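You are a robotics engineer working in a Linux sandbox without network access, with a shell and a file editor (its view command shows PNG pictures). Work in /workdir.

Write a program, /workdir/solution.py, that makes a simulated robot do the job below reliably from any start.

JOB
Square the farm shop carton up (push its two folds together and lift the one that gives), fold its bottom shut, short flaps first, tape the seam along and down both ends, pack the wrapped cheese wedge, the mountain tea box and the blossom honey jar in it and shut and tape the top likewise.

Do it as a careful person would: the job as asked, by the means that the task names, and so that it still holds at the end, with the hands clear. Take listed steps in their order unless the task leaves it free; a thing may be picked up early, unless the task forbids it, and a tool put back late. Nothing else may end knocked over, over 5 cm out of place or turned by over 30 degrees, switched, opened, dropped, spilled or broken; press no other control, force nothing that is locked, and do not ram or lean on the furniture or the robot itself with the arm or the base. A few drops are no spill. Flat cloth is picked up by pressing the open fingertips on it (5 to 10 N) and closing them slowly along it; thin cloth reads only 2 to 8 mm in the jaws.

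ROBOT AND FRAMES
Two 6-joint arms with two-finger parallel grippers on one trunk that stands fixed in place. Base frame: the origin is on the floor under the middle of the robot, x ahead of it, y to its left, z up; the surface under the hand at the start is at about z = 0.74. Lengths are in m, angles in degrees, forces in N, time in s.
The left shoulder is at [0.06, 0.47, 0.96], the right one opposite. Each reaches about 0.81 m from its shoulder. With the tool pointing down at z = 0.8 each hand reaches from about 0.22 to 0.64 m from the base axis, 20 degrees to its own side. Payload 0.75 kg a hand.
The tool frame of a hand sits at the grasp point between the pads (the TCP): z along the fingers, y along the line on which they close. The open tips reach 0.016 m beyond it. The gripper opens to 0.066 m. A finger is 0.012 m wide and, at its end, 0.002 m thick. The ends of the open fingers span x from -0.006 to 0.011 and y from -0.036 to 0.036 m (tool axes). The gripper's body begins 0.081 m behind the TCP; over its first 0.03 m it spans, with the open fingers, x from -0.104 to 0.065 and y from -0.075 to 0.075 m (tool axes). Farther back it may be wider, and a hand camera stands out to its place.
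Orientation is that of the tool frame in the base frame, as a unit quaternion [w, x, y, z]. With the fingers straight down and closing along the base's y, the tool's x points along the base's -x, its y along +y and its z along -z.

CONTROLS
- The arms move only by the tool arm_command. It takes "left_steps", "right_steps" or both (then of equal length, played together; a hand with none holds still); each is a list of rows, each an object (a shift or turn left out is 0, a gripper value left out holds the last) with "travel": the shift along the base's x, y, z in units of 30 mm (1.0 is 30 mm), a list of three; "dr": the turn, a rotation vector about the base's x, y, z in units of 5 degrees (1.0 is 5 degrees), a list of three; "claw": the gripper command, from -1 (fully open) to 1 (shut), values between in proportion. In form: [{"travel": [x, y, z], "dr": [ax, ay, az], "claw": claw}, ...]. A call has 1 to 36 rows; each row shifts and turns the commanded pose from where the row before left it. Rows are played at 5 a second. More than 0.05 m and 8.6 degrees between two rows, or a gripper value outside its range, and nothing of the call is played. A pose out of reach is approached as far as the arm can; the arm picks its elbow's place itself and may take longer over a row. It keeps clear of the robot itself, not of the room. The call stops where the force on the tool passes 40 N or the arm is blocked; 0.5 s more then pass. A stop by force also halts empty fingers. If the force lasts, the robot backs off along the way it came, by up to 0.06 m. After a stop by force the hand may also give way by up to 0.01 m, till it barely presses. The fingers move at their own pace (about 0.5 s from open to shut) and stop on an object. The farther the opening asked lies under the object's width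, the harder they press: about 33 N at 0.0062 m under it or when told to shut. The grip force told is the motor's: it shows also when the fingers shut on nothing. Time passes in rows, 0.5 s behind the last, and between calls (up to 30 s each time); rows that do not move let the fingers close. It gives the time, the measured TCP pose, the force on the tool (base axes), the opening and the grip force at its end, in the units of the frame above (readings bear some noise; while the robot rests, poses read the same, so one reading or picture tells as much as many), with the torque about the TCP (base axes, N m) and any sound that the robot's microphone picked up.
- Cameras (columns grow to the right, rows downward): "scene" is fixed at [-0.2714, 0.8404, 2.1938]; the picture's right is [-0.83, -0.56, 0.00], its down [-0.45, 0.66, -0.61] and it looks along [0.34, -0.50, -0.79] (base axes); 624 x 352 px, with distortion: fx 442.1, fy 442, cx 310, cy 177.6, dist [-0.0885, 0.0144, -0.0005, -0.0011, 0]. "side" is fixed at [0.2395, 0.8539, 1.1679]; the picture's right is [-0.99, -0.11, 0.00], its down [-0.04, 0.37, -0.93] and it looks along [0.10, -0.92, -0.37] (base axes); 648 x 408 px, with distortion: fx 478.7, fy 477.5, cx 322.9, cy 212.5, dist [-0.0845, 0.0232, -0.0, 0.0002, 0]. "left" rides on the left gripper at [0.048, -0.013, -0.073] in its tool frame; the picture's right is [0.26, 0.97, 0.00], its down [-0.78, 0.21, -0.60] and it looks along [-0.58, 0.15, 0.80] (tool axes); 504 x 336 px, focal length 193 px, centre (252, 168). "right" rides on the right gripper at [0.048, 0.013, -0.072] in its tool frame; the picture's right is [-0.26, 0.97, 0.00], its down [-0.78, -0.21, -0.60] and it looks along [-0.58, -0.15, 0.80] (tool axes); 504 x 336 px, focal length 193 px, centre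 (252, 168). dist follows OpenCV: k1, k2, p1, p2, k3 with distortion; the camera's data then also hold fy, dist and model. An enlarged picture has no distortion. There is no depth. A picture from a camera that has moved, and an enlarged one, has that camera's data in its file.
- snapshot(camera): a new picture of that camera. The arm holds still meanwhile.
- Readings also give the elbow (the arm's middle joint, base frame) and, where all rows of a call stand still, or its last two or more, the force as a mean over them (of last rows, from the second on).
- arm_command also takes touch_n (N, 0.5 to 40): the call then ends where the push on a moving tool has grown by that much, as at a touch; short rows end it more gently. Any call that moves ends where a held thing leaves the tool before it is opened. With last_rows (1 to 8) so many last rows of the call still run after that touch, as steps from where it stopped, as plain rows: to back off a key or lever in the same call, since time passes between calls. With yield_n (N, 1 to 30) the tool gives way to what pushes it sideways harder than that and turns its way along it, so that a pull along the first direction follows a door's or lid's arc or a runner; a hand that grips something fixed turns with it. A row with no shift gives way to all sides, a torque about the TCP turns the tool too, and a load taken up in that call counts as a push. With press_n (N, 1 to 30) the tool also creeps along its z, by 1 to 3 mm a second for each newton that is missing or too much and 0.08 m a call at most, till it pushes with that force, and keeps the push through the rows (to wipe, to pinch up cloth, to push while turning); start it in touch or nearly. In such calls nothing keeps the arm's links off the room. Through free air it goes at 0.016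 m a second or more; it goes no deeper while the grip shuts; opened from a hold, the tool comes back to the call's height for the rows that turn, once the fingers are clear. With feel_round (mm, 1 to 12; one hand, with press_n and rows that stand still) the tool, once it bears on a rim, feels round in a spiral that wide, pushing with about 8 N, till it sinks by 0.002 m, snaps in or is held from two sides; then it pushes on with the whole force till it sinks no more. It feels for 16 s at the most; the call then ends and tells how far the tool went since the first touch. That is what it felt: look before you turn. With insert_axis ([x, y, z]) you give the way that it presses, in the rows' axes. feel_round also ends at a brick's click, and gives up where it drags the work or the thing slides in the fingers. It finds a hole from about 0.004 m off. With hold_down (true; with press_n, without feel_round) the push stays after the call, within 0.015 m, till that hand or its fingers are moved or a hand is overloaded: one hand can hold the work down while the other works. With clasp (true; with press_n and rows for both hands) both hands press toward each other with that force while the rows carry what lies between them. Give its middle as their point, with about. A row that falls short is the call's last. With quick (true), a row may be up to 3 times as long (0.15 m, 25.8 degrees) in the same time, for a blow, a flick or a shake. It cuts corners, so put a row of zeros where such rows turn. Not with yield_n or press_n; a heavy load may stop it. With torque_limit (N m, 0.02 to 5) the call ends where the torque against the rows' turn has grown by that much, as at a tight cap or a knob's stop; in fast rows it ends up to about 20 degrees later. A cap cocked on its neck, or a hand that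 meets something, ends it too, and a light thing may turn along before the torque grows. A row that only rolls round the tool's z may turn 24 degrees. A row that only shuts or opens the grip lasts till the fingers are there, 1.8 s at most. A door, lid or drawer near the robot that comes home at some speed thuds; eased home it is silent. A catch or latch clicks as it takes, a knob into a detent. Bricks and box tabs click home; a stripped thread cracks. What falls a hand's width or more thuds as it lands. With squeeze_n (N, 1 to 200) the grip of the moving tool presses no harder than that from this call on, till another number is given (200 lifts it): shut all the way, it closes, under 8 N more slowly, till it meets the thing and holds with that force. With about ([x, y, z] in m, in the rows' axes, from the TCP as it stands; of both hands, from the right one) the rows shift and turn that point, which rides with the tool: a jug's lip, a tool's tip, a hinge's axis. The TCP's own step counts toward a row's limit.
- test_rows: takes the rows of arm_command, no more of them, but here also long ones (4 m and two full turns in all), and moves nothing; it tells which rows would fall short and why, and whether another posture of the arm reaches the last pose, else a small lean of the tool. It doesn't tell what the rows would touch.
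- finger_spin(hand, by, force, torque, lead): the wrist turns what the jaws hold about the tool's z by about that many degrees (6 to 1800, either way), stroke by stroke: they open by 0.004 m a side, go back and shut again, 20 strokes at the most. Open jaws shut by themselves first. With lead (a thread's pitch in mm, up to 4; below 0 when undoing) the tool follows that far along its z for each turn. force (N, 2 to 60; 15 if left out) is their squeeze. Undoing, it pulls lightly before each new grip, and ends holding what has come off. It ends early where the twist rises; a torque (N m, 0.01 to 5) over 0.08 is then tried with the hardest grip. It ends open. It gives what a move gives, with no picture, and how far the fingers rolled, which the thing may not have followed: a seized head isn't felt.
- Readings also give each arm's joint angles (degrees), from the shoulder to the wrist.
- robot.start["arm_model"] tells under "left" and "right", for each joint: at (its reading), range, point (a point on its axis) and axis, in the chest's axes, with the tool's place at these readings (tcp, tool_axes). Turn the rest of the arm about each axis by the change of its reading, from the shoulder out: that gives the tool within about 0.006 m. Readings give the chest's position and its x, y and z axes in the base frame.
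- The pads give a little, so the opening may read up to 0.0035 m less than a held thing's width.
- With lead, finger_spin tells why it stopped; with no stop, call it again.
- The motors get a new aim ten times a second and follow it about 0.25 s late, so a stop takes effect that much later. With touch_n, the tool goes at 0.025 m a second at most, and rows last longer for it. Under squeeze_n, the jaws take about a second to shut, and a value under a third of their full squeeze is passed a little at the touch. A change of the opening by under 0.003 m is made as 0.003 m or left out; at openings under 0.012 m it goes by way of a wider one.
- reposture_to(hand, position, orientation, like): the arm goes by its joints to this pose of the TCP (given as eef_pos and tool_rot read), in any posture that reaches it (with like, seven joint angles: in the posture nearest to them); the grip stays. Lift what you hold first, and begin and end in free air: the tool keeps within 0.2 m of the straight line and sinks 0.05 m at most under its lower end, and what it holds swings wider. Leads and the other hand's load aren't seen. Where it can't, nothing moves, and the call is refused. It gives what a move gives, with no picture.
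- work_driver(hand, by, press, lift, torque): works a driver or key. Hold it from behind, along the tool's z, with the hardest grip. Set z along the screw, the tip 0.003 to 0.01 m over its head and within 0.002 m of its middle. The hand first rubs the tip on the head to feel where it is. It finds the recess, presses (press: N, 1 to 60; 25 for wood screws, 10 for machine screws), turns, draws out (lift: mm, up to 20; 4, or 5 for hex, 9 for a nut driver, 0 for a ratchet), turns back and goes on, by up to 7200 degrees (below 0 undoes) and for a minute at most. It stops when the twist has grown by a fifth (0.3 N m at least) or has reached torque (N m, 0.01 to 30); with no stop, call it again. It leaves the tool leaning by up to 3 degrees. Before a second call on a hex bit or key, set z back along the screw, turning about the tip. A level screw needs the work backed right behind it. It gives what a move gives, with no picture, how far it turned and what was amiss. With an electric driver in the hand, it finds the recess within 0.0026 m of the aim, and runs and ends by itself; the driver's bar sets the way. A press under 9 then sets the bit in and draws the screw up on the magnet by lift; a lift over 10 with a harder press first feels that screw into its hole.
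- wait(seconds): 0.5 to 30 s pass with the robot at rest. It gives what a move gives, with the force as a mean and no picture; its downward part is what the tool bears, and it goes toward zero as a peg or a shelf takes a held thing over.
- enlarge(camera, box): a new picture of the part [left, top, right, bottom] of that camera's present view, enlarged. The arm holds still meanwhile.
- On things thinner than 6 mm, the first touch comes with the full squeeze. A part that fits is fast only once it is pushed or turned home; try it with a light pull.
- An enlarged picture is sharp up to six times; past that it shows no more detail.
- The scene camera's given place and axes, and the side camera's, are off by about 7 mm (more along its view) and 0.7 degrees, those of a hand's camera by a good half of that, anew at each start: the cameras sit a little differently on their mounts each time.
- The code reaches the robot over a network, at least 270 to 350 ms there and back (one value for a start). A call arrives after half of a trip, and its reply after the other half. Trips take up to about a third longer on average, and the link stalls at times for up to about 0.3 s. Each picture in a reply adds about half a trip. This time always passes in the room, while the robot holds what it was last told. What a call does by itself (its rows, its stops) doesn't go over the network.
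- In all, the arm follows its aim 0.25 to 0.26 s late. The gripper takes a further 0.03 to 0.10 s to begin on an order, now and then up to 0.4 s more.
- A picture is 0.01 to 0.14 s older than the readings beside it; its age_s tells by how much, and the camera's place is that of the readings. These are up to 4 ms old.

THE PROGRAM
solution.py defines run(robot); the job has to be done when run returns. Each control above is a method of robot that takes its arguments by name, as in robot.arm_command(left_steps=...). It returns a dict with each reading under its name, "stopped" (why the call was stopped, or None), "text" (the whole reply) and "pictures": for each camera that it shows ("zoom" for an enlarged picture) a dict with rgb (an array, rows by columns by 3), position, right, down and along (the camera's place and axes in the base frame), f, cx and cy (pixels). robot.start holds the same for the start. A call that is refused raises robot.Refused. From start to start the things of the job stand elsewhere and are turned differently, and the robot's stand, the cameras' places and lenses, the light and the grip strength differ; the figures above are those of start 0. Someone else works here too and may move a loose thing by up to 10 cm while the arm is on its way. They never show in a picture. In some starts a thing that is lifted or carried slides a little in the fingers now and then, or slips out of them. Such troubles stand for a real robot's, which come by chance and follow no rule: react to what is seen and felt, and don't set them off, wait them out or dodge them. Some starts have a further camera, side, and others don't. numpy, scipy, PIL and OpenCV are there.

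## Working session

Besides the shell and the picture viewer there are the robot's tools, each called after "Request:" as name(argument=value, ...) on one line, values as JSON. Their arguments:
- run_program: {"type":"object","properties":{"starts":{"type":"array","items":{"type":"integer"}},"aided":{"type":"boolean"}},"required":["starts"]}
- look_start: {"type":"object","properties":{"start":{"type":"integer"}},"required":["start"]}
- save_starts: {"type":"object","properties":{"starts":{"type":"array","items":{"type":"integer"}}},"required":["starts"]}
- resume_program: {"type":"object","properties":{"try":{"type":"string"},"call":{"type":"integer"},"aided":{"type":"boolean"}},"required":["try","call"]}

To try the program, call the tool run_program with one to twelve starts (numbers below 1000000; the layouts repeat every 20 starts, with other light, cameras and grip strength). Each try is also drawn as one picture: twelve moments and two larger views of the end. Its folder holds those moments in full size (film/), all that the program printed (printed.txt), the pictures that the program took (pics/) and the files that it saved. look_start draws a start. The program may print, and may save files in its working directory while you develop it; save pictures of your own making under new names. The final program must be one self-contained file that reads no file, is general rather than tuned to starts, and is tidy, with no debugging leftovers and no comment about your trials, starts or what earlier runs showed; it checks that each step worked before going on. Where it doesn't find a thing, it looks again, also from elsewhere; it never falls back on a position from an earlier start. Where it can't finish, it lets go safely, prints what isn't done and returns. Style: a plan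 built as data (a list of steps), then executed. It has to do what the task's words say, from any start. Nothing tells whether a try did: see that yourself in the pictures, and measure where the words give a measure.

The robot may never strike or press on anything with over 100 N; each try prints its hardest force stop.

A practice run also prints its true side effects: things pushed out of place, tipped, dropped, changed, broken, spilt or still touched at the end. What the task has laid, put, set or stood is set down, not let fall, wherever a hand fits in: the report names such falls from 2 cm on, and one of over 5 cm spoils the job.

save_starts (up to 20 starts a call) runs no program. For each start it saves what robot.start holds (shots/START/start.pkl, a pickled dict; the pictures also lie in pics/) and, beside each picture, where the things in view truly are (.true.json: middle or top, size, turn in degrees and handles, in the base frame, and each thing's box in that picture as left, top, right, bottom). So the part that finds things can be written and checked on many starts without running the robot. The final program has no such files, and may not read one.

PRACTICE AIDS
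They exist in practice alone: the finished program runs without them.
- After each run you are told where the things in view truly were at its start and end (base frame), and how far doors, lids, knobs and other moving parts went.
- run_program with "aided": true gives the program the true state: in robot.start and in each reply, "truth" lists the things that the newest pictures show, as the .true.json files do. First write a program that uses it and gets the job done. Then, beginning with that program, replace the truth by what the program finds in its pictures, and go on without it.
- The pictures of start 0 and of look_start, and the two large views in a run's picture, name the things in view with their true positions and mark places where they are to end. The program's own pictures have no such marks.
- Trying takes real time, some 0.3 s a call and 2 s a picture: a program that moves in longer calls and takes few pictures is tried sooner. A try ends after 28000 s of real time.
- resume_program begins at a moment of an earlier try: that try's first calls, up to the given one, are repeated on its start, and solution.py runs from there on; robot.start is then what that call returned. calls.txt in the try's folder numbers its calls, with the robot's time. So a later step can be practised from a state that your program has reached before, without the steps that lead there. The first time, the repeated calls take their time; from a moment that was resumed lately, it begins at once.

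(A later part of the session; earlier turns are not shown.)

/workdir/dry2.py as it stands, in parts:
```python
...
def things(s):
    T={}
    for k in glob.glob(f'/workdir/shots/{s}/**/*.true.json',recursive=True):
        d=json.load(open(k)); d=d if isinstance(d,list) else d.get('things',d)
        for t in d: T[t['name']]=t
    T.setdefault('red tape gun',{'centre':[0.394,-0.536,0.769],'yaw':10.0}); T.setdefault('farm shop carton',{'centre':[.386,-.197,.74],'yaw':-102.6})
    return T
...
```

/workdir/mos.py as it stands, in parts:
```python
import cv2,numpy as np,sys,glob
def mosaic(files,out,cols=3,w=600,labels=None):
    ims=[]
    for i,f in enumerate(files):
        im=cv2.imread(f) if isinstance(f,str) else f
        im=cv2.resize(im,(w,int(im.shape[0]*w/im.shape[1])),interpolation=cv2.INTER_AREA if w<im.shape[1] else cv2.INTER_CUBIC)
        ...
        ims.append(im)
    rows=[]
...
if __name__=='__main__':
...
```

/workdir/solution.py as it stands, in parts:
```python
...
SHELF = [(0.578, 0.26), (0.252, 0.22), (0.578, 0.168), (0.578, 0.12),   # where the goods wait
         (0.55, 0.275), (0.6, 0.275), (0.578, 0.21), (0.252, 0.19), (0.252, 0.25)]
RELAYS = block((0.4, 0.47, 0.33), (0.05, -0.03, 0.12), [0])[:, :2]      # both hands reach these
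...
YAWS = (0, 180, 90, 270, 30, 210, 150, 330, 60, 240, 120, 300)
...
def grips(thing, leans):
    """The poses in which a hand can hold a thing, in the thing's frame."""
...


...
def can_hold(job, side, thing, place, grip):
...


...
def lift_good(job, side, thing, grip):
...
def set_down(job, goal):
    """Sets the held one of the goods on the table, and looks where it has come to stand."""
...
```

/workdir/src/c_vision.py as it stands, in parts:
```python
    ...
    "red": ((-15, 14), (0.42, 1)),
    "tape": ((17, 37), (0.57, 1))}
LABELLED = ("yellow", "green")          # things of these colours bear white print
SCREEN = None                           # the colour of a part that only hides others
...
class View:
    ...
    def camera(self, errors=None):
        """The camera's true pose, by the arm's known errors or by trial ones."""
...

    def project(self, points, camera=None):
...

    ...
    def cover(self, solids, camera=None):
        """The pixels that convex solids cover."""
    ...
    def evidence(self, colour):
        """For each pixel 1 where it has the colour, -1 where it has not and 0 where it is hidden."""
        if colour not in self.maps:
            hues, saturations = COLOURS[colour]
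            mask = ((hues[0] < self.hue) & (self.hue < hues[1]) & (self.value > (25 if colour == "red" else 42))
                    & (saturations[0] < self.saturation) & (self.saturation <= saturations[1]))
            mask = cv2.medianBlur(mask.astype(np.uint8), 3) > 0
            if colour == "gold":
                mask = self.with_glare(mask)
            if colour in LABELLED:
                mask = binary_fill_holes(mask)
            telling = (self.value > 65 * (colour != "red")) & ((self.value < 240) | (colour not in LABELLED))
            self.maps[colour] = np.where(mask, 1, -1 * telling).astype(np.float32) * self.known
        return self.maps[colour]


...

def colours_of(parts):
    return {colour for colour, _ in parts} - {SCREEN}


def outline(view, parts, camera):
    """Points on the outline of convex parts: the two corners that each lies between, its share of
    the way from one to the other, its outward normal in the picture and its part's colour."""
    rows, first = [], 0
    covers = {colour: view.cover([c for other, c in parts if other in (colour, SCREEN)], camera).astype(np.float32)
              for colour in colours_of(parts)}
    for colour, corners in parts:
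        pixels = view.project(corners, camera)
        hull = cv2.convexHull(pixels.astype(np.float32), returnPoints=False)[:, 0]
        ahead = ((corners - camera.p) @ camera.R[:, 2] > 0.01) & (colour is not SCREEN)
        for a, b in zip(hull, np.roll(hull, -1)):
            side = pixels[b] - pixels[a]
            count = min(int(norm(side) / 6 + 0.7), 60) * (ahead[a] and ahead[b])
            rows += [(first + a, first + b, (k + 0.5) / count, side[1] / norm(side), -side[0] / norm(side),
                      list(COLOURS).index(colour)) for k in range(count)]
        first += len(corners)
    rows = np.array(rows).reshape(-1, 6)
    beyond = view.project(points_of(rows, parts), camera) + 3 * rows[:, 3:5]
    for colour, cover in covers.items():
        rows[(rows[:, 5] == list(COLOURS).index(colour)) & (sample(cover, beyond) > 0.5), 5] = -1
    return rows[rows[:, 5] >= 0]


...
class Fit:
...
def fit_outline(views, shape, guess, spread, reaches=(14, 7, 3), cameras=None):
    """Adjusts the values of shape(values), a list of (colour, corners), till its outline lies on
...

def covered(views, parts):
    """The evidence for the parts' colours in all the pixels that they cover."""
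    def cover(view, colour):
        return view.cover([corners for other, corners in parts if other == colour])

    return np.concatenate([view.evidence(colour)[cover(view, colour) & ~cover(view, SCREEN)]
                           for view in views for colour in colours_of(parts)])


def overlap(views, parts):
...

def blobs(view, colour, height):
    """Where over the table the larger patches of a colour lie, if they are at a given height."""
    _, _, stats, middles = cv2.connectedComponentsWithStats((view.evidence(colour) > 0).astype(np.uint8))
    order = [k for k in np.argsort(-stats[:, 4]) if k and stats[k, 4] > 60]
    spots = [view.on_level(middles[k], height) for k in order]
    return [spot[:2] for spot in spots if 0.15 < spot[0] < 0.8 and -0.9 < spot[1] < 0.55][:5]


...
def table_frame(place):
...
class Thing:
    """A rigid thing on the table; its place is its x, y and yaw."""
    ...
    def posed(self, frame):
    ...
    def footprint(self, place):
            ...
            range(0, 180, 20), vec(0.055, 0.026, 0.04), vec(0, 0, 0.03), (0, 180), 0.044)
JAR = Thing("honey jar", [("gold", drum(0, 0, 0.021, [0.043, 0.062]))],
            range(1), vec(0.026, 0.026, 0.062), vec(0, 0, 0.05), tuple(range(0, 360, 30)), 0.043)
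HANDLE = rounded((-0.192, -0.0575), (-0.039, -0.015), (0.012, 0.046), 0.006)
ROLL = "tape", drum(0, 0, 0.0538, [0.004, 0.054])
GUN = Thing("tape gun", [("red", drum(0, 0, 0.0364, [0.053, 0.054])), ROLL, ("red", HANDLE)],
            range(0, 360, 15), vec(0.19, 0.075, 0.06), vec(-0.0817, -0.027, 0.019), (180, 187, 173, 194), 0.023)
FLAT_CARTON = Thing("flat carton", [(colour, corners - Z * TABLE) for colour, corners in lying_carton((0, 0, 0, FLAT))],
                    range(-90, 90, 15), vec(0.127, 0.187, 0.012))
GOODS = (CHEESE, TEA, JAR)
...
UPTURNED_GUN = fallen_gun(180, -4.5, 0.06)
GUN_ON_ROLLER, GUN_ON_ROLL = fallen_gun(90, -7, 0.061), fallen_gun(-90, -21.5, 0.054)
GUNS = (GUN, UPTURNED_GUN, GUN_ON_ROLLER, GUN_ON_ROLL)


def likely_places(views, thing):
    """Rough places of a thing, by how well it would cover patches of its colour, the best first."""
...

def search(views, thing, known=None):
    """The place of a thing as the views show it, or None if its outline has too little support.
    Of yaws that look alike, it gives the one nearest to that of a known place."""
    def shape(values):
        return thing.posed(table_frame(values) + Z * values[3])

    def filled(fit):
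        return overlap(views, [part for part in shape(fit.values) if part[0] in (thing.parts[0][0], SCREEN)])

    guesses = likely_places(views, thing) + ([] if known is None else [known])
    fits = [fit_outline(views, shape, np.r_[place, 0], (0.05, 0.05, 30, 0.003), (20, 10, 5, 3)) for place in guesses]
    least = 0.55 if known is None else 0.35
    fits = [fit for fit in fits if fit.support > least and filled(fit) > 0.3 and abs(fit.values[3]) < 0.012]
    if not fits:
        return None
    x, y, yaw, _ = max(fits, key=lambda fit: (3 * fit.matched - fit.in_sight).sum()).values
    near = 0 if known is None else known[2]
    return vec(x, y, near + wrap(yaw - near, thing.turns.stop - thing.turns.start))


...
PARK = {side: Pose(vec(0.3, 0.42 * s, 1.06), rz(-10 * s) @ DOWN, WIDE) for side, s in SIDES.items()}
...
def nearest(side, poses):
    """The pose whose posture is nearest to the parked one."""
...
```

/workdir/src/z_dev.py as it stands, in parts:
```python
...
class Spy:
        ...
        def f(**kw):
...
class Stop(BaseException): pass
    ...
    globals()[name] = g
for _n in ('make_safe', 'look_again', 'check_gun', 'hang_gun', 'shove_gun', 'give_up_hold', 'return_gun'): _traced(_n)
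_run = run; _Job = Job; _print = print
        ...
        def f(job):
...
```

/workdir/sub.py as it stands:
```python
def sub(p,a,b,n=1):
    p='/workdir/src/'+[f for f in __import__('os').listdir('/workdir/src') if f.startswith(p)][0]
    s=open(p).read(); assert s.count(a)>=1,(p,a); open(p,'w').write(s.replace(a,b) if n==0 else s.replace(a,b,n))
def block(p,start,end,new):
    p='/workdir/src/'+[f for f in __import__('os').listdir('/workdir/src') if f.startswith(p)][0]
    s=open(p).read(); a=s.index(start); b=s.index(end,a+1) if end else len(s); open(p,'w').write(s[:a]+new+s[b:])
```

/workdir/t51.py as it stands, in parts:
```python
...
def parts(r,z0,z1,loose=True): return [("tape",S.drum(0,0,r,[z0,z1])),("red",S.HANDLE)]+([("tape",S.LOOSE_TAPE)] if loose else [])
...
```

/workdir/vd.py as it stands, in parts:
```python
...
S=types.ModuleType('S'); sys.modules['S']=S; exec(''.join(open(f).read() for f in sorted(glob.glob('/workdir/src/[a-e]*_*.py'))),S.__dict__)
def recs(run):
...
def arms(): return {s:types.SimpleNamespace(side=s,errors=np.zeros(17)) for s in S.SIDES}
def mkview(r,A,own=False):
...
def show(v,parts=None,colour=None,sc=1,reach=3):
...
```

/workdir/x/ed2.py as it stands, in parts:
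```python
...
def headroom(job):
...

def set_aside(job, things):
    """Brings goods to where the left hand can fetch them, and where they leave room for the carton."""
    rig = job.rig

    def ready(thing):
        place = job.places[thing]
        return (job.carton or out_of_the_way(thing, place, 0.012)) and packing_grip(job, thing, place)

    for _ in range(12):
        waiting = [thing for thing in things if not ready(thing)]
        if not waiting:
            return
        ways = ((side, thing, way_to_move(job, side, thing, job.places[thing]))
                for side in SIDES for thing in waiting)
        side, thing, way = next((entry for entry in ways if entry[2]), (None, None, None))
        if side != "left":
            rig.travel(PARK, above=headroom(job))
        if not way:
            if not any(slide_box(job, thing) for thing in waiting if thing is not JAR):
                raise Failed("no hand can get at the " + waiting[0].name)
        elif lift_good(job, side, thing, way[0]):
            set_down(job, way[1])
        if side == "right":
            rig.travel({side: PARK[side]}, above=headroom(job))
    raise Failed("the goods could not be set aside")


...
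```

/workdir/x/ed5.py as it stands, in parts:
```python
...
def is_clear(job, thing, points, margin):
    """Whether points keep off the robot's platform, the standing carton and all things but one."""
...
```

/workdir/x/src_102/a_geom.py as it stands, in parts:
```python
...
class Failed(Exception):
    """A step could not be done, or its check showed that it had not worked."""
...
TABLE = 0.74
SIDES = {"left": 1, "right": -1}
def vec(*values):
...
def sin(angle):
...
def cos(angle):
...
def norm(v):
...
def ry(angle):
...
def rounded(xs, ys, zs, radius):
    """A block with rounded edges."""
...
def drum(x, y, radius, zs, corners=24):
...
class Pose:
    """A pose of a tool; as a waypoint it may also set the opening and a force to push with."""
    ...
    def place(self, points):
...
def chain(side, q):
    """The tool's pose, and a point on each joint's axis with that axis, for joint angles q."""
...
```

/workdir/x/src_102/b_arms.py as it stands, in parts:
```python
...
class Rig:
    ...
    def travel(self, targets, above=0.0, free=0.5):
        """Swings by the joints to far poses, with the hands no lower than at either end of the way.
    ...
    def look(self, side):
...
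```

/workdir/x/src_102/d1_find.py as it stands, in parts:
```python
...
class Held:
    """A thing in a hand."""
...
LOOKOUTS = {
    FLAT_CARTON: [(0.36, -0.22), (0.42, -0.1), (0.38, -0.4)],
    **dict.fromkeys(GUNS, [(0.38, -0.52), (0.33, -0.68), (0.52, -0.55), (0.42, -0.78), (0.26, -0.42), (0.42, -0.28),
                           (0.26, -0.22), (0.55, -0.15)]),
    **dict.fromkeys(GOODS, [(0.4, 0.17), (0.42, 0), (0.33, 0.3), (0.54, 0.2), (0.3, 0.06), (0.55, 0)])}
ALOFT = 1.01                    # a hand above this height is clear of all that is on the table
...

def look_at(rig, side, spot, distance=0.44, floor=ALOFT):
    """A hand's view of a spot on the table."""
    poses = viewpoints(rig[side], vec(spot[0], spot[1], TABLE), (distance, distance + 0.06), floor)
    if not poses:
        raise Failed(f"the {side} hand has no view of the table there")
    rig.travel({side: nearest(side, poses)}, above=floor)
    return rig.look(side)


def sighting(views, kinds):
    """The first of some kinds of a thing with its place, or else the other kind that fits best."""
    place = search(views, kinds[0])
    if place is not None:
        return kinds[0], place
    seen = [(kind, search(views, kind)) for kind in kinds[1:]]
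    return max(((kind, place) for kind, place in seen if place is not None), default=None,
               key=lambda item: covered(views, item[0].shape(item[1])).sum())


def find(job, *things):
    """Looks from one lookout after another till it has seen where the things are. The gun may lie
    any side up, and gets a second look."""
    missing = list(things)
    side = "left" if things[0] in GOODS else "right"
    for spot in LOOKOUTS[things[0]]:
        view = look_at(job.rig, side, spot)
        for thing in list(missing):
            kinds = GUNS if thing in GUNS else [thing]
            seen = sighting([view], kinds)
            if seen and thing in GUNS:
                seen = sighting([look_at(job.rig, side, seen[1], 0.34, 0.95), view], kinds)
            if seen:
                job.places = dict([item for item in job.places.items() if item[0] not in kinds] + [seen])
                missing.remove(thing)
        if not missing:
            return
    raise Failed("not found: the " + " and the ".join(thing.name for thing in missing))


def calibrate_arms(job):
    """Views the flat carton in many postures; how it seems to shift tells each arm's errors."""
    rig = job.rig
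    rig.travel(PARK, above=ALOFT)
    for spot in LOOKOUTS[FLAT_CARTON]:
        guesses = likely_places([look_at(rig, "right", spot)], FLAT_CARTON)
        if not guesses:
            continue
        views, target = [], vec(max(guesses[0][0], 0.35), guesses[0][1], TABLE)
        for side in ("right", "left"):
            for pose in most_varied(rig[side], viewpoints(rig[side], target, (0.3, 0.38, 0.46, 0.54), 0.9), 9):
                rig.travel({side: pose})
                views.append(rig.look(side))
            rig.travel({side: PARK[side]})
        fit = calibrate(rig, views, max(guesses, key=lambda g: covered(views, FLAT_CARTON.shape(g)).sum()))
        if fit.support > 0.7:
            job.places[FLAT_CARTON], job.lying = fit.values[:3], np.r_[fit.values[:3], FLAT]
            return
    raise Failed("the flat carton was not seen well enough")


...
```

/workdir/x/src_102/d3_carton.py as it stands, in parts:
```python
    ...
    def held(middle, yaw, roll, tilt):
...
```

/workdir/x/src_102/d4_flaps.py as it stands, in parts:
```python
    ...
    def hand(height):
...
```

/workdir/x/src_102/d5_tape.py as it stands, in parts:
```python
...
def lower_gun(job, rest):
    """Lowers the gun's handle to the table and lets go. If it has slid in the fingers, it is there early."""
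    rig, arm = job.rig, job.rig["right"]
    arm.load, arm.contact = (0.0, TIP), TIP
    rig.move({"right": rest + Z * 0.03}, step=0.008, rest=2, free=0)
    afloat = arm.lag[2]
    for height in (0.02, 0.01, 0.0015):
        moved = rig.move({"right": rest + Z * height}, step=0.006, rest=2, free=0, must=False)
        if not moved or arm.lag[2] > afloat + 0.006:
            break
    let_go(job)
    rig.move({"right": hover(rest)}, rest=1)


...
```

```bash
cd /workdir; grep -n "c484 TEXT" -B12 -A8 runs/102_start33/log.txt | cut -c1-150; grep "search.*jar" runs/102_start28/log.txt | cut -c1-120 | tail -13 | head -8; cat > t63.py <<'E'
from vd import *
R=[r for r in recs(sys.argv[1]) if r['n']>int(sys.argv[2]) and any('jar' in k for k in r['truth'])]; A=arms(); ims=[]; L=[]
for r in R[:8]:
    v=mkview(r,A,True); t=[t for k,t in r['truth'].items() if 'jar' in k][0]; p=v.project(np.array(t['centre'])).astype(int)
    if not (20<p[0]<484 and 10<p[1]<326): continue
    im=cv2.copyMakeBorder(r['pic']['rgb'][:,:,::-1],60,60,60,60,0); ims.append(im[p[1]+15:p[1]+105,p[0]+15:p[0]+105].copy()); L.append(str(r['n']))
print(t); mosaic(ims,'v/a.png',4,360,L)
E
python3 t63.py 102_start28 80
```

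```text
430- c469 r [ 0.425 -0.614  0.913] e [-0.1  0.1 -0.8] [-0.1  0.3  0.4] F [-9  3 -4] w 0.0218 q [-20  12 103  -2  64 158]
431- c471 r [ 0.425 -0.614  0.94 ] e [-0.4  0.1 -5.7] [0.3 0.7 0.2] F [ 1  0 -9] M [-0.3  0.   0.1] w 0.0216 q [-20  10 100  -1  70 158]
432- c473 r [ 0.369 -0.392  0.949] e [-0.6 -1.9 -0.9] [0.3 0.8 0.2] F [11  2 -3] M [0.  0.3 0. ] w 0.0216 q [ 15  -3 115  -1  67 -82]
433- c474 r [ 0.492 -0.01   1.064] e [ 0.5  0.3 -6.2] [0.  0.7 0. ] F [2 4 0] M [-0.2  0.3 -0. ] w 0.0216 q [ 48  26  65  -2  41 -30]
434-  see c476 -8 0 14 -1 12 0 32/53 53 c0.6 | 142 72 22 p71 ax -1 -7 | @141 63 24 p72 ax -3 -7 C -3 8 2
435-   -> return_gun c477
436- c478 r [ 0.441 -0.433  0.951] e [ 1.3 -3.1  0.6] [ 0.5 -0.2 -0.3] F [2 0 0] M [0.1 0.2 0. ] w 0.0216 q [  7   8 102  -1  70 -30]
437- c479 r [ 0.412 -0.622  0.945] e [-1.8 -2.2 -1.3] [0.  0.4 0.3] F [-9  4 -6] M [-0.2 -0.   0. ] w 0.0216 q [-22   8 102  -2  69 164]
438- c480 r [ 0.346 -0.605  0.806] e [ 0.9 -1.3  2.9] [-0.4 -0.7 -0.1] F [ 1 -1  3] M [-0.2 -0.1 -0. ] w 0.0218 q [-24  13 128  -1  37 162]
439- c481 r [ 0.341 -0.604  0.791] e [ 0.5 -0.7  1.7] [-0.3 -0.4 -0.1] F [ 4 -2  3] w 0.0216 q [-24  15 130  -2  34 162]
440- c482 r [ 0.339 -0.603  0.779] e [-1.7  0.1  0.3] [-0.2 -0.  -0.1] F [0 0 2] w 0.0216 q [-24  17 130  -2  32 162]
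441- c483 r [ 0.338 -0.603  0.776] e [-2.1 -0.3  6.5] [-0.1  0.  -0.1] F [-7  3 29] w 0.0216 q [-24  18 130  -2  32 162]
442:   c484 TEXT stopped in row 3 (right hand): the force on the tool passed its limit at 40 N (the readings are from after the stop); the commanded p
443- c484 r [ 0.341 -0.605  0.774] e [0. 0. 0.] [0. 0. 0.] F [ 4 -1 -1] w 0.0216 q [-24  18 130  -2  30 162]
444- c486 r [ 0.343 -0.603  0.886] e [ 2.9 -0.3  1.5] [ 0.1 -0.5  0.2] F [-2  1 -5] w 0.0658 q [-24   1 124  -1  53 161]
445- c488 r [ 0.3   -0.422  1.061] e [ 0.2 -1.7  0.9] [ 0.2  1.4 -0.2] F [8 1 2] w 0.0658 q [ 12 -21 111  -1  90  -4]
446- c489 r [ 0.273 -0.457  1.077] e [ 0.1 -1.4  1.1] [-0.1  0.3 -0.2] F [5 0 2] w 0.0658 q [ 17 -30 116 -15  91  12]
447-   search c490 tape gun [  0.432  -0.599 -12.883] true ([0.397, -0.594, 0.769], -13.0, 0)
448- c491 r [ 0.341 -0.542  1.038] e [ 0.7  0.7 -1.1] [0.4 0.6 0. ] F [-4  0 -2] w 0.0658 q [ -5 -18 113 -13  77  -9]
449-   search c492 tape gun [  0.431  -0.598 -13.072] true ([0.397, -0.594, 0.769], -13.0, 0)
450- c494 r [ 0.345 -0.606  0.884] e [-0.2  0.6 -0.5] [-0.4 -0.9 -0.4] F [ 2 -1  4] w 0.0658 q [-24   2 124  -1  52 155]
   search c82 honey jar [ 0.304 -0.065  0.01 ] true ([0.296, -0.066, 0.771], 18.0, 0)
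   search c96 honey jar None true ([0.269, -0.123, 0.765], -36.0, 97)
   search c98 honey jar None true ([0.269, -0.123, 0.765], -36.0, 97)
   search c100 honey jar None true ([0.269, -0.123, 0.765], -36.0, 97)
   search c102 honey jar None true ([0.269, -0.123, 0.765], -36.0, 97)
   search c104 honey jar None true ([0.269, -0.123, 0.765], -36.0, 97)
   search c106 honey jar None true ([0.269, -0.123, 0.765], -36.0, 97)
   search c115 honey jar None true ([0.269, -0.123, 0.765], -36.0, 97)
{'name': 'blossom honey jar', 'centre': [0.269, -0.123, 0.765], 'size': [0.052, 0.052, 0.062], 'yaw': -36.0, 'tilt': 97, 'foot_top_z': [0.726, 0.805]}
```

View /workdir/v/a.png

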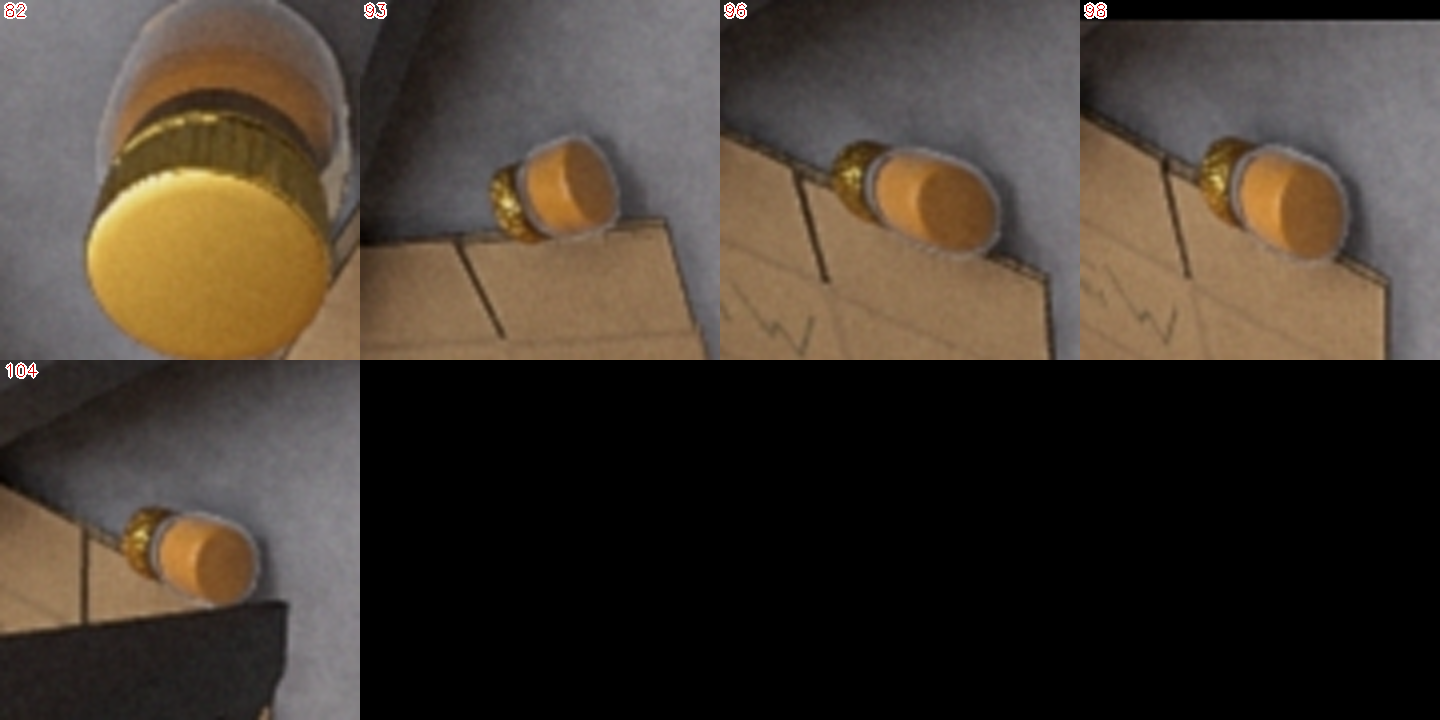

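```bash
cd /workdir; grep -n "^HAND_POINTS" -B1 -A7 src/a_geom.py; grep -n "^def leaning" -A5 src/a_geom.py; cat > t64.py <<'E'
from vd import *
R=[r for r in recs('102_start28') if r['n'] in (93,96,98,104,115,117,123)]; A=arms(); V=[mkview(r,A,True) for r in R]
def shape(v):
    F=S.table_frame(v)@S.Pose(S.vec(.052,0,v[3]),S.ry(-97))
    return [("gold",F.place(S.drum(0,0,.021,[.043,.062]))),("tape",F.place(S.drum(0,0,v[4],[v[5],v[6]])))]
best=max((S.fit_outline(V,shape,(.275-.02*S.cos(a),-.123-.02*S.sin(a),a,.028,.021,.004,.036),(.02,.02,30,.004,.003,.004,.004),(14,7,4,3)) for a in range(0,360,45)),key=lambda f:f.support)
print(best.values.round(4),best.matched,best.in_sight); ims=[]
for v in V:
    p=v.project(np.array([.275,-.123,.765])).astype(int)
    if not (20<p[0]<484 and 10<p[1]<326): continue
    for c in ('gold','tape'):
        im=cv2.copyMakeBorder(show(v,shape(best.values),c,4),240,240,240,240,0); ims.append(im[4*(p[1]+25):4*(p[1]+95),4*(p[0]+25):4*(p[0]+95)].copy())
mosaic(ims[:12],'v/a.png',6,260)
E
python3 t64.py
```

```text
142-TIP = vec(0.0025, 0, 0.016)             # midway between the two fingertips
143:HAND_POINTS = np.concatenate([
144-    block([-0.003, 0.008], [-0.035, 0.035], [0.016]),                   # fingertips
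145-    block([-0.012, 0.016], [-0.044, 0.044], [-0.006]),
146-    block([-0.024, 0.024], [-0.059, 0, 0.059], [-0.04]),                # knuckles
147-    block([-0.03, 0.03], [-0.076, -0.038, 0, 0.038, 0.076], [-0.078]),  # rail
148-    block([-0.115, -0.07], [-0.022, 0.022], [-0.1, -0.143]),            # camera bracket
149-    block([-0.035, 0.035], [-0.035, 0.035], [-0.14, -0.2])])            # wrist
150-HAND_CAMERA = block([0.065], [-0.026, 0.026], [-0.081])
81:def leaning(toward, tilt, yaw):
82-    """A hand turned by yaw whose fingers lean from the vertical by tilt, toward a heading."""
83-    return turn(tilt * vec(sin(toward), -cos(toward), 0)) @ rz(yaw) @ DOWN
84-
85-
86-def block(*ranges):
[ 0.268 -0.143 64.433  0.026  0.021  0.004  0.033] [29 41 44 25 41 46 25] [37 52 53 29 54 54 28]
```

View /workdir/v/a.png

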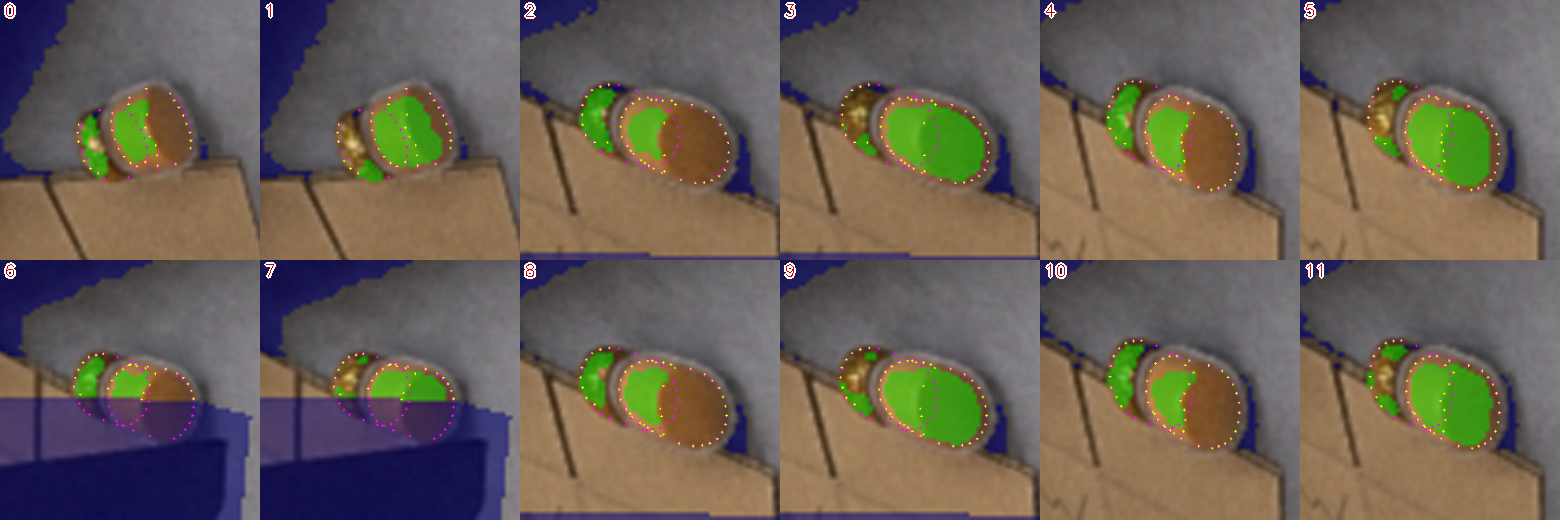

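```bash
cd /workdir; cat > t65.py <<'E'
from vd import *
ims=[]; A=arms()
for run in ('102_start21','102_start22','102_start26','102_start29','102_start35','102_start33'):
    best=[]
    for r in recs(run)[:70]:
        t=[t for k,t in r['truth'].items() if 'jar' in k]
        if not t or r['tag']==0: continue
        v=mkview(r,A,True); c=np.array(t[0]['centre']); p=v.project(c).astype(int); d=v.camera().p-c; n=np.linalg.norm(d)
        if not (40<p[0]<464 and 40<p[1]<296) or not v.past_fingers[p[1],p[0]] or d[2]/n>.8: continue
        h=int(193*.06/n); im=cv2.copyMakeBorder(r['pic']['rgb'][:,:,::-1],99,99,99,99,0)
        best.append((n,im[p[1]+99-h:p[1]+99+h,p[0]+99-h:p[0]+99+h].copy()))
    ims+=[b[1] for b in sorted(best,key=lambda b:b[0])[:2]]
mosaic(ims,'v/a.png',6,220)
E
python3 t65.py
```

```text
(no output)
```

View /workdir/v/a.png

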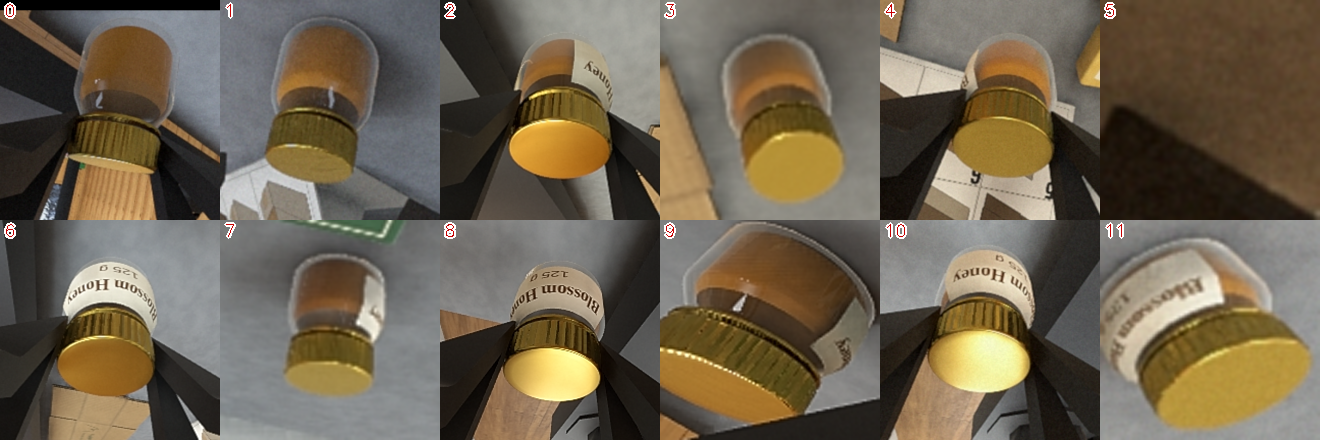

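```bash
cd /workdir; cat > t66.py <<'E'
from vd import *
ims=[]; A=arms()
for run in ('102_start22','102_start29','102_start35','102_start33','102_start19','097_start18','097_start24','097_start27','097_start30','097_start31'):
    best=[]
    for r in recs(run)[:70]:
        t=[t for k,t in r['truth'].items() if 'jar' in k]
        if not t or r['tag']==0: continue
        v=mkview(r,A,True); c=np.array(t[0]['centre']); p=v.project(c).astype(int); d=v.camera().p-c; n=np.linalg.norm(d)
        if not (40<p[0]<464 and 40<p[1]<296) or not v.past_fingers[p[1],p[0]] or d[2]/n>.9 or n<.12 or t[0]['tilt']>5: continue
        h=int(193*.06/n); cut=(slice(max(p[1]-h,0),p[1]+h),slice(max(p[0]-h,0),p[0]+h))
        m=(v.hue>15)&(v.hue<60)&(v.saturation>.1)&(v.value>42); im=r['pic']['rgb'][:,:,::-1].copy(); o=im.copy(); o[m]=o[m]//2+(0,110,0)
        b=v.cover([S.drum(c[0],c[1],.02,[c[2]-.025,c[2]])])&~v.cover([S.drum(c[0],c[1],.026,[c[2]+.012,c[2]+.031])])&(v.saturation<.3)&(v.value>130)
        best.append((b.sum()*n*n,np.hstack([im[cut],o[cut]]),b.any() and (np.median(v.hue[b]).round(),np.median(v.saturation[b]).round(2),np.median(v.value[b]).round())))
    if best: b=max(best,key=lambda b:b[0]); ims.append(b[1]); print(run,np.array(b[2]))
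mosaic(ims,'v/a.png',4,340)
E
python3 t66.py
```

```text
102_start22 [ 37.     0.17 151.  ]
102_start29 [ 39.     0.11 189.  ]
102_start35 [ 34.     0.26 158.  ]
102_start33 [ 36.     0.16 180.  ]
102_start19 [ 27.     0.18 133.  ]
097_start18 [ 40.     0.14 172.  ]
097_start24 [ 36.     0.17 175.  ]
097_start27 [ 34.     0.16 146.  ]
097_start30 [ 25.     0.23 234.  ]
097_start31 [ 38.     0.16 154.  ]
```

View /workdir/v/a.png

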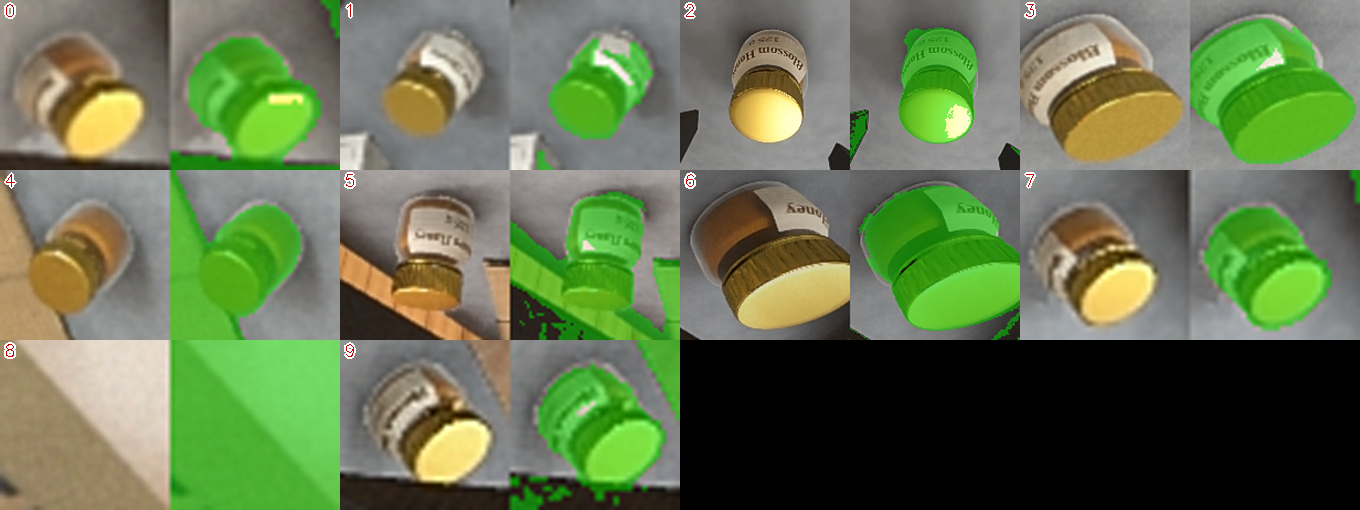

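```bash
cd /workdir; cat > x/e64.py <<'E'
from sub import *
sub('c', '''    "tape": ((17, 37), (0.57, 1))}
LABELLED = ("yellow", "green") ''', '''    "tape": ((17, 37), (0.57, 1)),
    "warm": ((15, 60), (0.1, 1))}
LABELLED = ("yellow", "green", "warm") ''')
sub('c', 'LABELLED = ("yellow", "green", "warm")          #', 'LABELLED = ("yellow", "green", "warm")  #')
block('c', 'def covered', 'def blobs', '''def covered(views, parts, only=None):
    """The evidence for the parts' colours, or for only one, in all the pixels where they would show."""
    evidence = []
    for view in views:
        eye, hidden = view.camera().p, np.zeros_like(view.known)
        for colour, corners in sorted(parts, key=lambda part: norm(part[1].mean(0) - eye) * (part[0] is not SCREEN)):
            shown = view.cover([corners]) & ~hidden
            hidden |= shown
            if colour is not SCREEN and only in (None, colour):
                evidence.append(view.evidence(colour)[shown])
    return np.concatenate(evidence)


''')
sub('c', '''        return overlap(views, [part for part in shape(fit.values) if part[0] in (thing.parts[0][0], SCREEN)])
''', '''        evidence = covered(views, shape(fit.values), thing.parts[0][0])
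        return evidence.sum() / (np.abs(evidence).sum() + 60)
''')
sub('c', '''def colours_of(parts):
    return {colour for colour, _ in parts} - {SCREEN}


''', '')
sub('c', 'for colour in colours_of(parts)}', 'for colour in {colour for colour, _ in parts} - {SCREEN}}')
sub('c', '''JAR = Thing("honey jar", [("gold", drum(0, 0, 0.021, [0.043, 0.062]))],
''', '''LID = drum(0, 0, 0.021, [0.043, 0.062])
JAR = Thing("honey jar", [("gold", LID)],
''')
sub('c', '''HANDLE = rounded(''', '''JAR_LAID = Pose(vec(0.052, 0, 0.028), ry(-97))          # the jar on its side, in a frame under its lid
LYING_JAR = Thing(JAR.name, [(colour, JAR_LAID.place(corners)) for colour, corners in (
                      ("gold", LID), ("warm", LID), ("warm", drum(0, 0, 0.024, [0.004, 0.038])))],
                  range(0, 360, 30), vec(0.054, 0.027, 0.054), vec(0.022, 0, 0.031), (0, 180), 0.051)
HANDLE = rounded(''')
sub('c', 'vec(0.127, 0.187, 0.012))', 'vec(0.127, 0.187, 0.0075))')
sub('c', '''GUNS = (GUN, UPTURNED_GUN, GUN_ON_ROLLER, GUN_ON_ROLL)
''', '''GUNS, JARS = (GUN, UPTURNED_GUN, GUN_ON_ROLLER, GUN_ON_ROLL), (JAR, LYING_JAR)
''')
sub('d1', '''    **dict.fromkeys(GOODS, [(0.4, 0.17), (0.42, 0), (0.33, 0.3), (0.54, 0.2), (0.3, 0.06), (0.55, 0)])}''',
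 '''    **dict.fromkeys(GOODS + JARS, [(0.4, 0.17), (0.42, 0), (0.33, 0.3), (0.54, 0.2), (0.3, 0.06), (0.55, 0),
                                   (0.36, -0.15), (0.45, 0.4)])}''')
block('d1', 'def look_at', 'def sighting', '''def look_at(rig, side, spot, distance=0.44, floor=ALOFT, steeply=False):
    """A hand's view of a spot on the table."""
    search_from = partial(viewpoints, rig[side], vec(spot[0], spot[1], TABLE), (distance, distance + 0.06), floor)
    poses = steeply and search_from(tilts=[8]) or search_from()
    if poses:
        rig.travel({side: nearest(side, poses)}, above=floor)
    return rig.look(side)


''')
block('d1', 'def find(', 'def calibrate_arms', '''def find(job, *things):
    """Looks from one lookout after another till it has seen where the things are. Those that may
    have fallen over get a second look."""
    missing = list(things)
    side = "right" if things[0] in GUNS else "left"
    for spot in LOOKOUTS[things[0]]:
        view = look_at(job.rig, side, spot)
        for thing in list(missing):
            kinds = next((kinds for kinds in (GUNS, JARS) if thing in kinds), [thing])
            seen = sighting([view], kinds)
            if seen and len(kinds) > 1:
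                seen = sighting([look_at(job.rig, side, seen[1], 0.34, 0.95, kinds is JARS), view], kinds)
            if seen:
                job.places = dict([item for item in job.places.items() if item[0] not in kinds] + [seen])
                missing.remove(thing)
        if not missing:
            return
    raise Failed("not found: the " + " and the ".join(thing.name for thing in missing))


''')
sub('d2', '''def set_aside(job, things):''', '''def stand_jar_up(job):
    """Turns the fallen jar upright in a leaning hand. Where no hand can lean that way, it is first
    laid down elsewhere."""
    def ways(place, kind, within):
        for side, grip in itertools.product(SIDES, grips(LYING_JAR, (45, 35, 55, -35, -25, 0, 15))):
            if can_hold(job, side, LYING_JAR, place, grip):
                goals = (np.r_[spot, yaw] for spot in [*RELAYS, *SHELF] for yaw in YAWS)
                yield from ((side, grip, kind, within, goal) for goal in goals
                            if is_clear(job, LYING_JAR, kind.footprint(goal), 0.028)
                            and can_hold(job, side, kind, goal, within.inverted @ grip))

    place = job.places[LYING_JAR]
    relays = (way for way in ways(place, LYING_JAR, Pose(np.zeros(3), np.eye(3)))
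              if next(ways(way[-1], JAR, JAR_LAID), None))
    side, grip, kind, within, goal = next(itertools.chain(ways(place, JAR, JAR_LAID), relays), [None] * 5)
    if not side:
        raise Failed("no hand can get at the fallen jar")
    job.rig.travel(PARK, above=headroom(job))
    if lift_good(job, side, LYING_JAR, grip):
        job.held = Held(side, kind, job.held.pose @ within, goal)
        set_down(job, goal)
    job.rig.travel(PARK, above=headroom(job))


def set_aside(job, things):''')
sub('d2', '''    for _ in range(12):
        waiting =''', '''    for _ in range(15):
        if LYING_JAR in job.places:
            stand_jar_up(job)
            continue
        waiting =''')
sub('d5', '''    for height in (0.02, 0.01, 0.0015):''', '''    for height in np.linspace(0.0225, 0.0015, 4):''')
sub('d5', 'afloat + 0.006', 'afloat + 0.004')
sub('z', "'give_up_hold', 'return_gun')", "'give_up_hold', 'return_gun', 'stand_jar_up')")
E
PYTHONPATH=. python3 x/e64.py; grep -n "overlap(" src/*.py; cat > t67.py <<'E'
from vd import *
A=arms()
print('lying')
for r in recs('102_start28'):
    t=[t for k,t in r['truth'].items() if 'jar' in k]
    if t and t[0]['tilt']>50 and r['n']<110:
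        v=mkview(r,A,True); t0=time.time(); print(r['n'],S.search([v],S.JAR),S.search([v],S.LYING_JAR),'%.1fs'%(time.time()-t0))
print('standing'); n=m=k=0
for run in ('102_start22','102_start29','102_start35','102_start33','102_start19','102_start21','102_start26'):
    for r in recs(run)[:60]:
        t=[t for k,t in r['truth'].items() if 'jar' in k]
        if not t or r['tag']!=1: continue
        v=mkview(r,A,True)
        if v.tool.p[2]<.98: continue
        a=S.search([v],S.JAR); n+=1
        if a is None:
            b=S.search([v],S.LYING_JAR); print(run,r['n'],'no standing fit',t[0]['centre'],b)
        elif np.linalg.norm(a[:2]-t[0]['centre'][:2])>.02: print(run,r['n'],'off',a,t[0]['centre'])
print(n)
E
python3 t67.py
```

```text
lying
93 None None 0.1s
94 None None 0.1s
96 None None 0.1s
98 None None 0.1s
100 None None 0.1s
102 None None 0.1s
104 None None 0.0s
106 None None 0.0s
standing
102_start19 47 no standing fit [0.405, 0.04, 0.771] None
102_start19 55 no standing fit [0.405, 0.04, 0.771] None
102_start19 92 no standing fit [0.248, 0.228, 0.771] None
102_start21 48 no standing fit [0.57, -0.028, 0.771] None
12
```

```bash
cd /workdir; cat > t68.py <<'E'
from vd import *
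R=[r for r in recs(sys.argv[1]) if r['n'] in map(int,sys.argv[2:])]; A=arms(); ims=[]; kind=S.LYING_JAR
for r in R:
    v=mkview(r,A,True); t=[t for k,t in r['truth'].items() if 'jar' in k][0]
    L=S.likely_places([v],kind); print(r['n'],t['centre'],'blobs',np.round(S.blobs(v,'gold',.76),3).tolist(),'likely',np.array(L).round(2).tolist()[:2])
    def shape(values): return kind.posed(S.table_frame(values)+S.Z*values[3])
    fits=[S.fit_outline([v],shape,np.r_[p,0],(.05,.05,30,.003),(20,10,5,3)) for p in L]
    for f in fits[:3]:
        e=S.covered([v],shape(f.values),'gold'); print('  ',f.values,round(f.support,2),f.matched,f.in_sight,e.sum(),np.abs(e).sum())
    f=max(fits,key=lambda f:f.support,default=None); p=v.project(np.array(t['centre'])).astype(int); p=np.clip(p,0,(503,335))
    for c in ('gold','warm'):
        im=cv2.copyMakeBorder(show(v,f and shape(f.values),c,4),240,240,240,240,0); ims.append(im[4*(p[1]+20):4*(p[1]+100),4*(p[0]+20):4*(p[0]+100)].copy())
mosaic(ims,'v/a.png',6,240)
E
python3 t68.py 102_start28 93 96 98
```

```text
93 [0.269, -0.123, 0.765] blobs [[0.274, -0.125]] likely [[0.27, -0.12, 330.0], [0.27, -0.12, 0.0]]
   [  0.27   -0.112 341.808  -0.   ] 0.36 [15] [37] -42.0 204.0
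   [  0.27   -0.117 -10.197  -0.   ] 0.35 [14] [35] -23.0 195.0
   [ 0.276 -0.12  23.429 -0.   ] 0.4 [17] [37] 14.0 194.0
96 [0.269, -0.123, 0.765] blobs [[0.258, -0.164], [0.273, -0.134]] likely [[0.26, -0.16, 60.0], [0.27, -0.13, 60.0]]
   [ 0.268 -0.142 58.769 -0.   ] 0.46 [32] [65] 47.0 149.0
   [ 0.268 -0.142 58.95  -0.   ] 0.43 [33] [71] 48.0 146.0
   [ 0.268 -0.141 56.182 -0.   ] 0.44 [33] [70] 41.0 155.0
98 [0.269, -0.123, 0.765] blobs [[0.275, -0.134], [0.258, -0.163]] likely [[0.26, -0.16, 60.0], [0.27, -0.13, 30.0]]
   [ 0.268 -0.144 59.619 -0.   ] 0.51 [35] [63] 19.0 157.0
   [ 0.277 -0.123 30.44  -0.   ] 0.29 [13] [40] -17.0 239.0
   [ 0.267 -0.143 52.164 -0.   ] 0.46 [33] [66] 3.0 173.0
```

View /workdir/v/a.png

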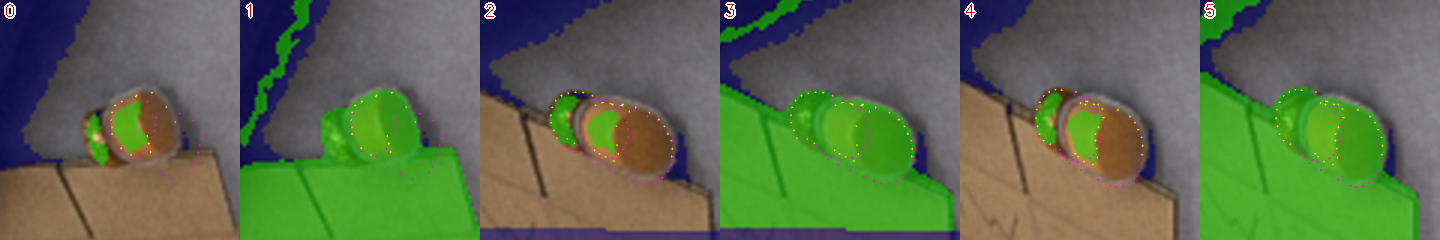

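```bash
cd /workdir; cat > x/e65.py <<'E'
from sub import *
sub('c', '''    "warm": ((15, 60), (0.1, 1))}''', '''    "jar": ((15, 60), (0.1, 0.25, 0.55, 1))}                # its label, or its honey''')
sub('c', '"warm"', '"jar"', 0)
sub('c', 'LABELLED = ("yellow", "green", "jar")  #', 'LABELLED = ("yellow", "green", "jar")   #')
sub('c', '& (saturations[0] < self.saturation) & (self.saturation <= saturations[1]))', '& (np.searchsorted(saturations, self.saturation) % 2 == 1))')
sub('c', '''            mask = cv2.medianBlur(mask.astype(np.uint8), 3) > 0
''', '''            mask = cv2.medianBlur(mask.astype(np.uint8), 5 if colour == "jar" else 3) > 0
''')
sub('c', 'def search(views, thing, known=None):', 'def search(views, thing, known=None, support=0.55, filling=0.3):')
sub('c', '''    least = 0.55 if known is None else 0.35
    fits = [fit for fit in fits if fit.support > least and filled(fit) > 0.3 and abs(fit.values[3]) < 0.012]
''', '''    least = support if known is None else 0.35
    fits = [fit for fit in fits if fit.support > least and filled(fit) > filling and abs(fit.values[3]) < 0.012]
''')
sub('d1', 'seen = [(kind, search(views, kind)) for kind in kinds[1:]]', 'seen = [(kind, search(views, kind, support=0.45, filling=0.05)) for kind in kinds[1:]]')
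E
PYTHONPATH=. python3 x/e65.py; sed -i "s/'warm'/'jar'/" t68.py; python3 t68.py 102_start28 93 96 98 100 104 106
```

```text
93 [0.269, -0.123, 0.765] blobs [[0.274, -0.125]] likely []
96 [0.269, -0.123, 0.765] blobs [[0.258, -0.164], [0.273, -0.134]] likely [[0.27, -0.13, 60.0], [0.26, -0.16, 60.0]]
   [ 0.268 -0.142 68.71  -0.001] 0.53 [36] [63] 56.0 122.0
   [ 0.268 -0.142 68.392 -0.001] 0.54 [37] [63] 52.0 130.0
   [ 0.268 -0.142 69.145 -0.001] 0.53 [36] [63] 56.0 120.0
98 [0.269, -0.123, 0.765] blobs [[0.275, -0.134], [0.258, -0.163]] likely [[0.27, -0.13, 60.0], [0.26, -0.16, 60.0]]
   [ 0.268 -0.143 68.564 -0.001] 0.59 [40] [63] 41.0 129.0
   [ 0.268 -0.144 68.533 -0.001] 0.6 [40] [62] 40.0 128.0
   [ 0.268 -0.143 69.029 -0.001] 0.58 [40] [64] 38.0 132.0
100 [0.269, -0.123, 0.765] blobs [[0.276, -0.132]] likely [[0.28, -0.13, 60.0], [0.28, -0.13, 90.0]]
   [ 0.259 -0.137 49.669 -0.   ] 0.6 [18] [25] 0.0 0.0
   [ 0.267 -0.142 65.418 -0.   ] 0.57 [17] [25] 0.0 0.0
   [ 0.27  -0.144 69.938 -0.   ] 0.57 [17] [25] 0.0 0.0
104 [0.269, -0.123, 0.765] blobs [] likely []
106 [0.269, -0.123, 0.765] blobs [] likely []
```

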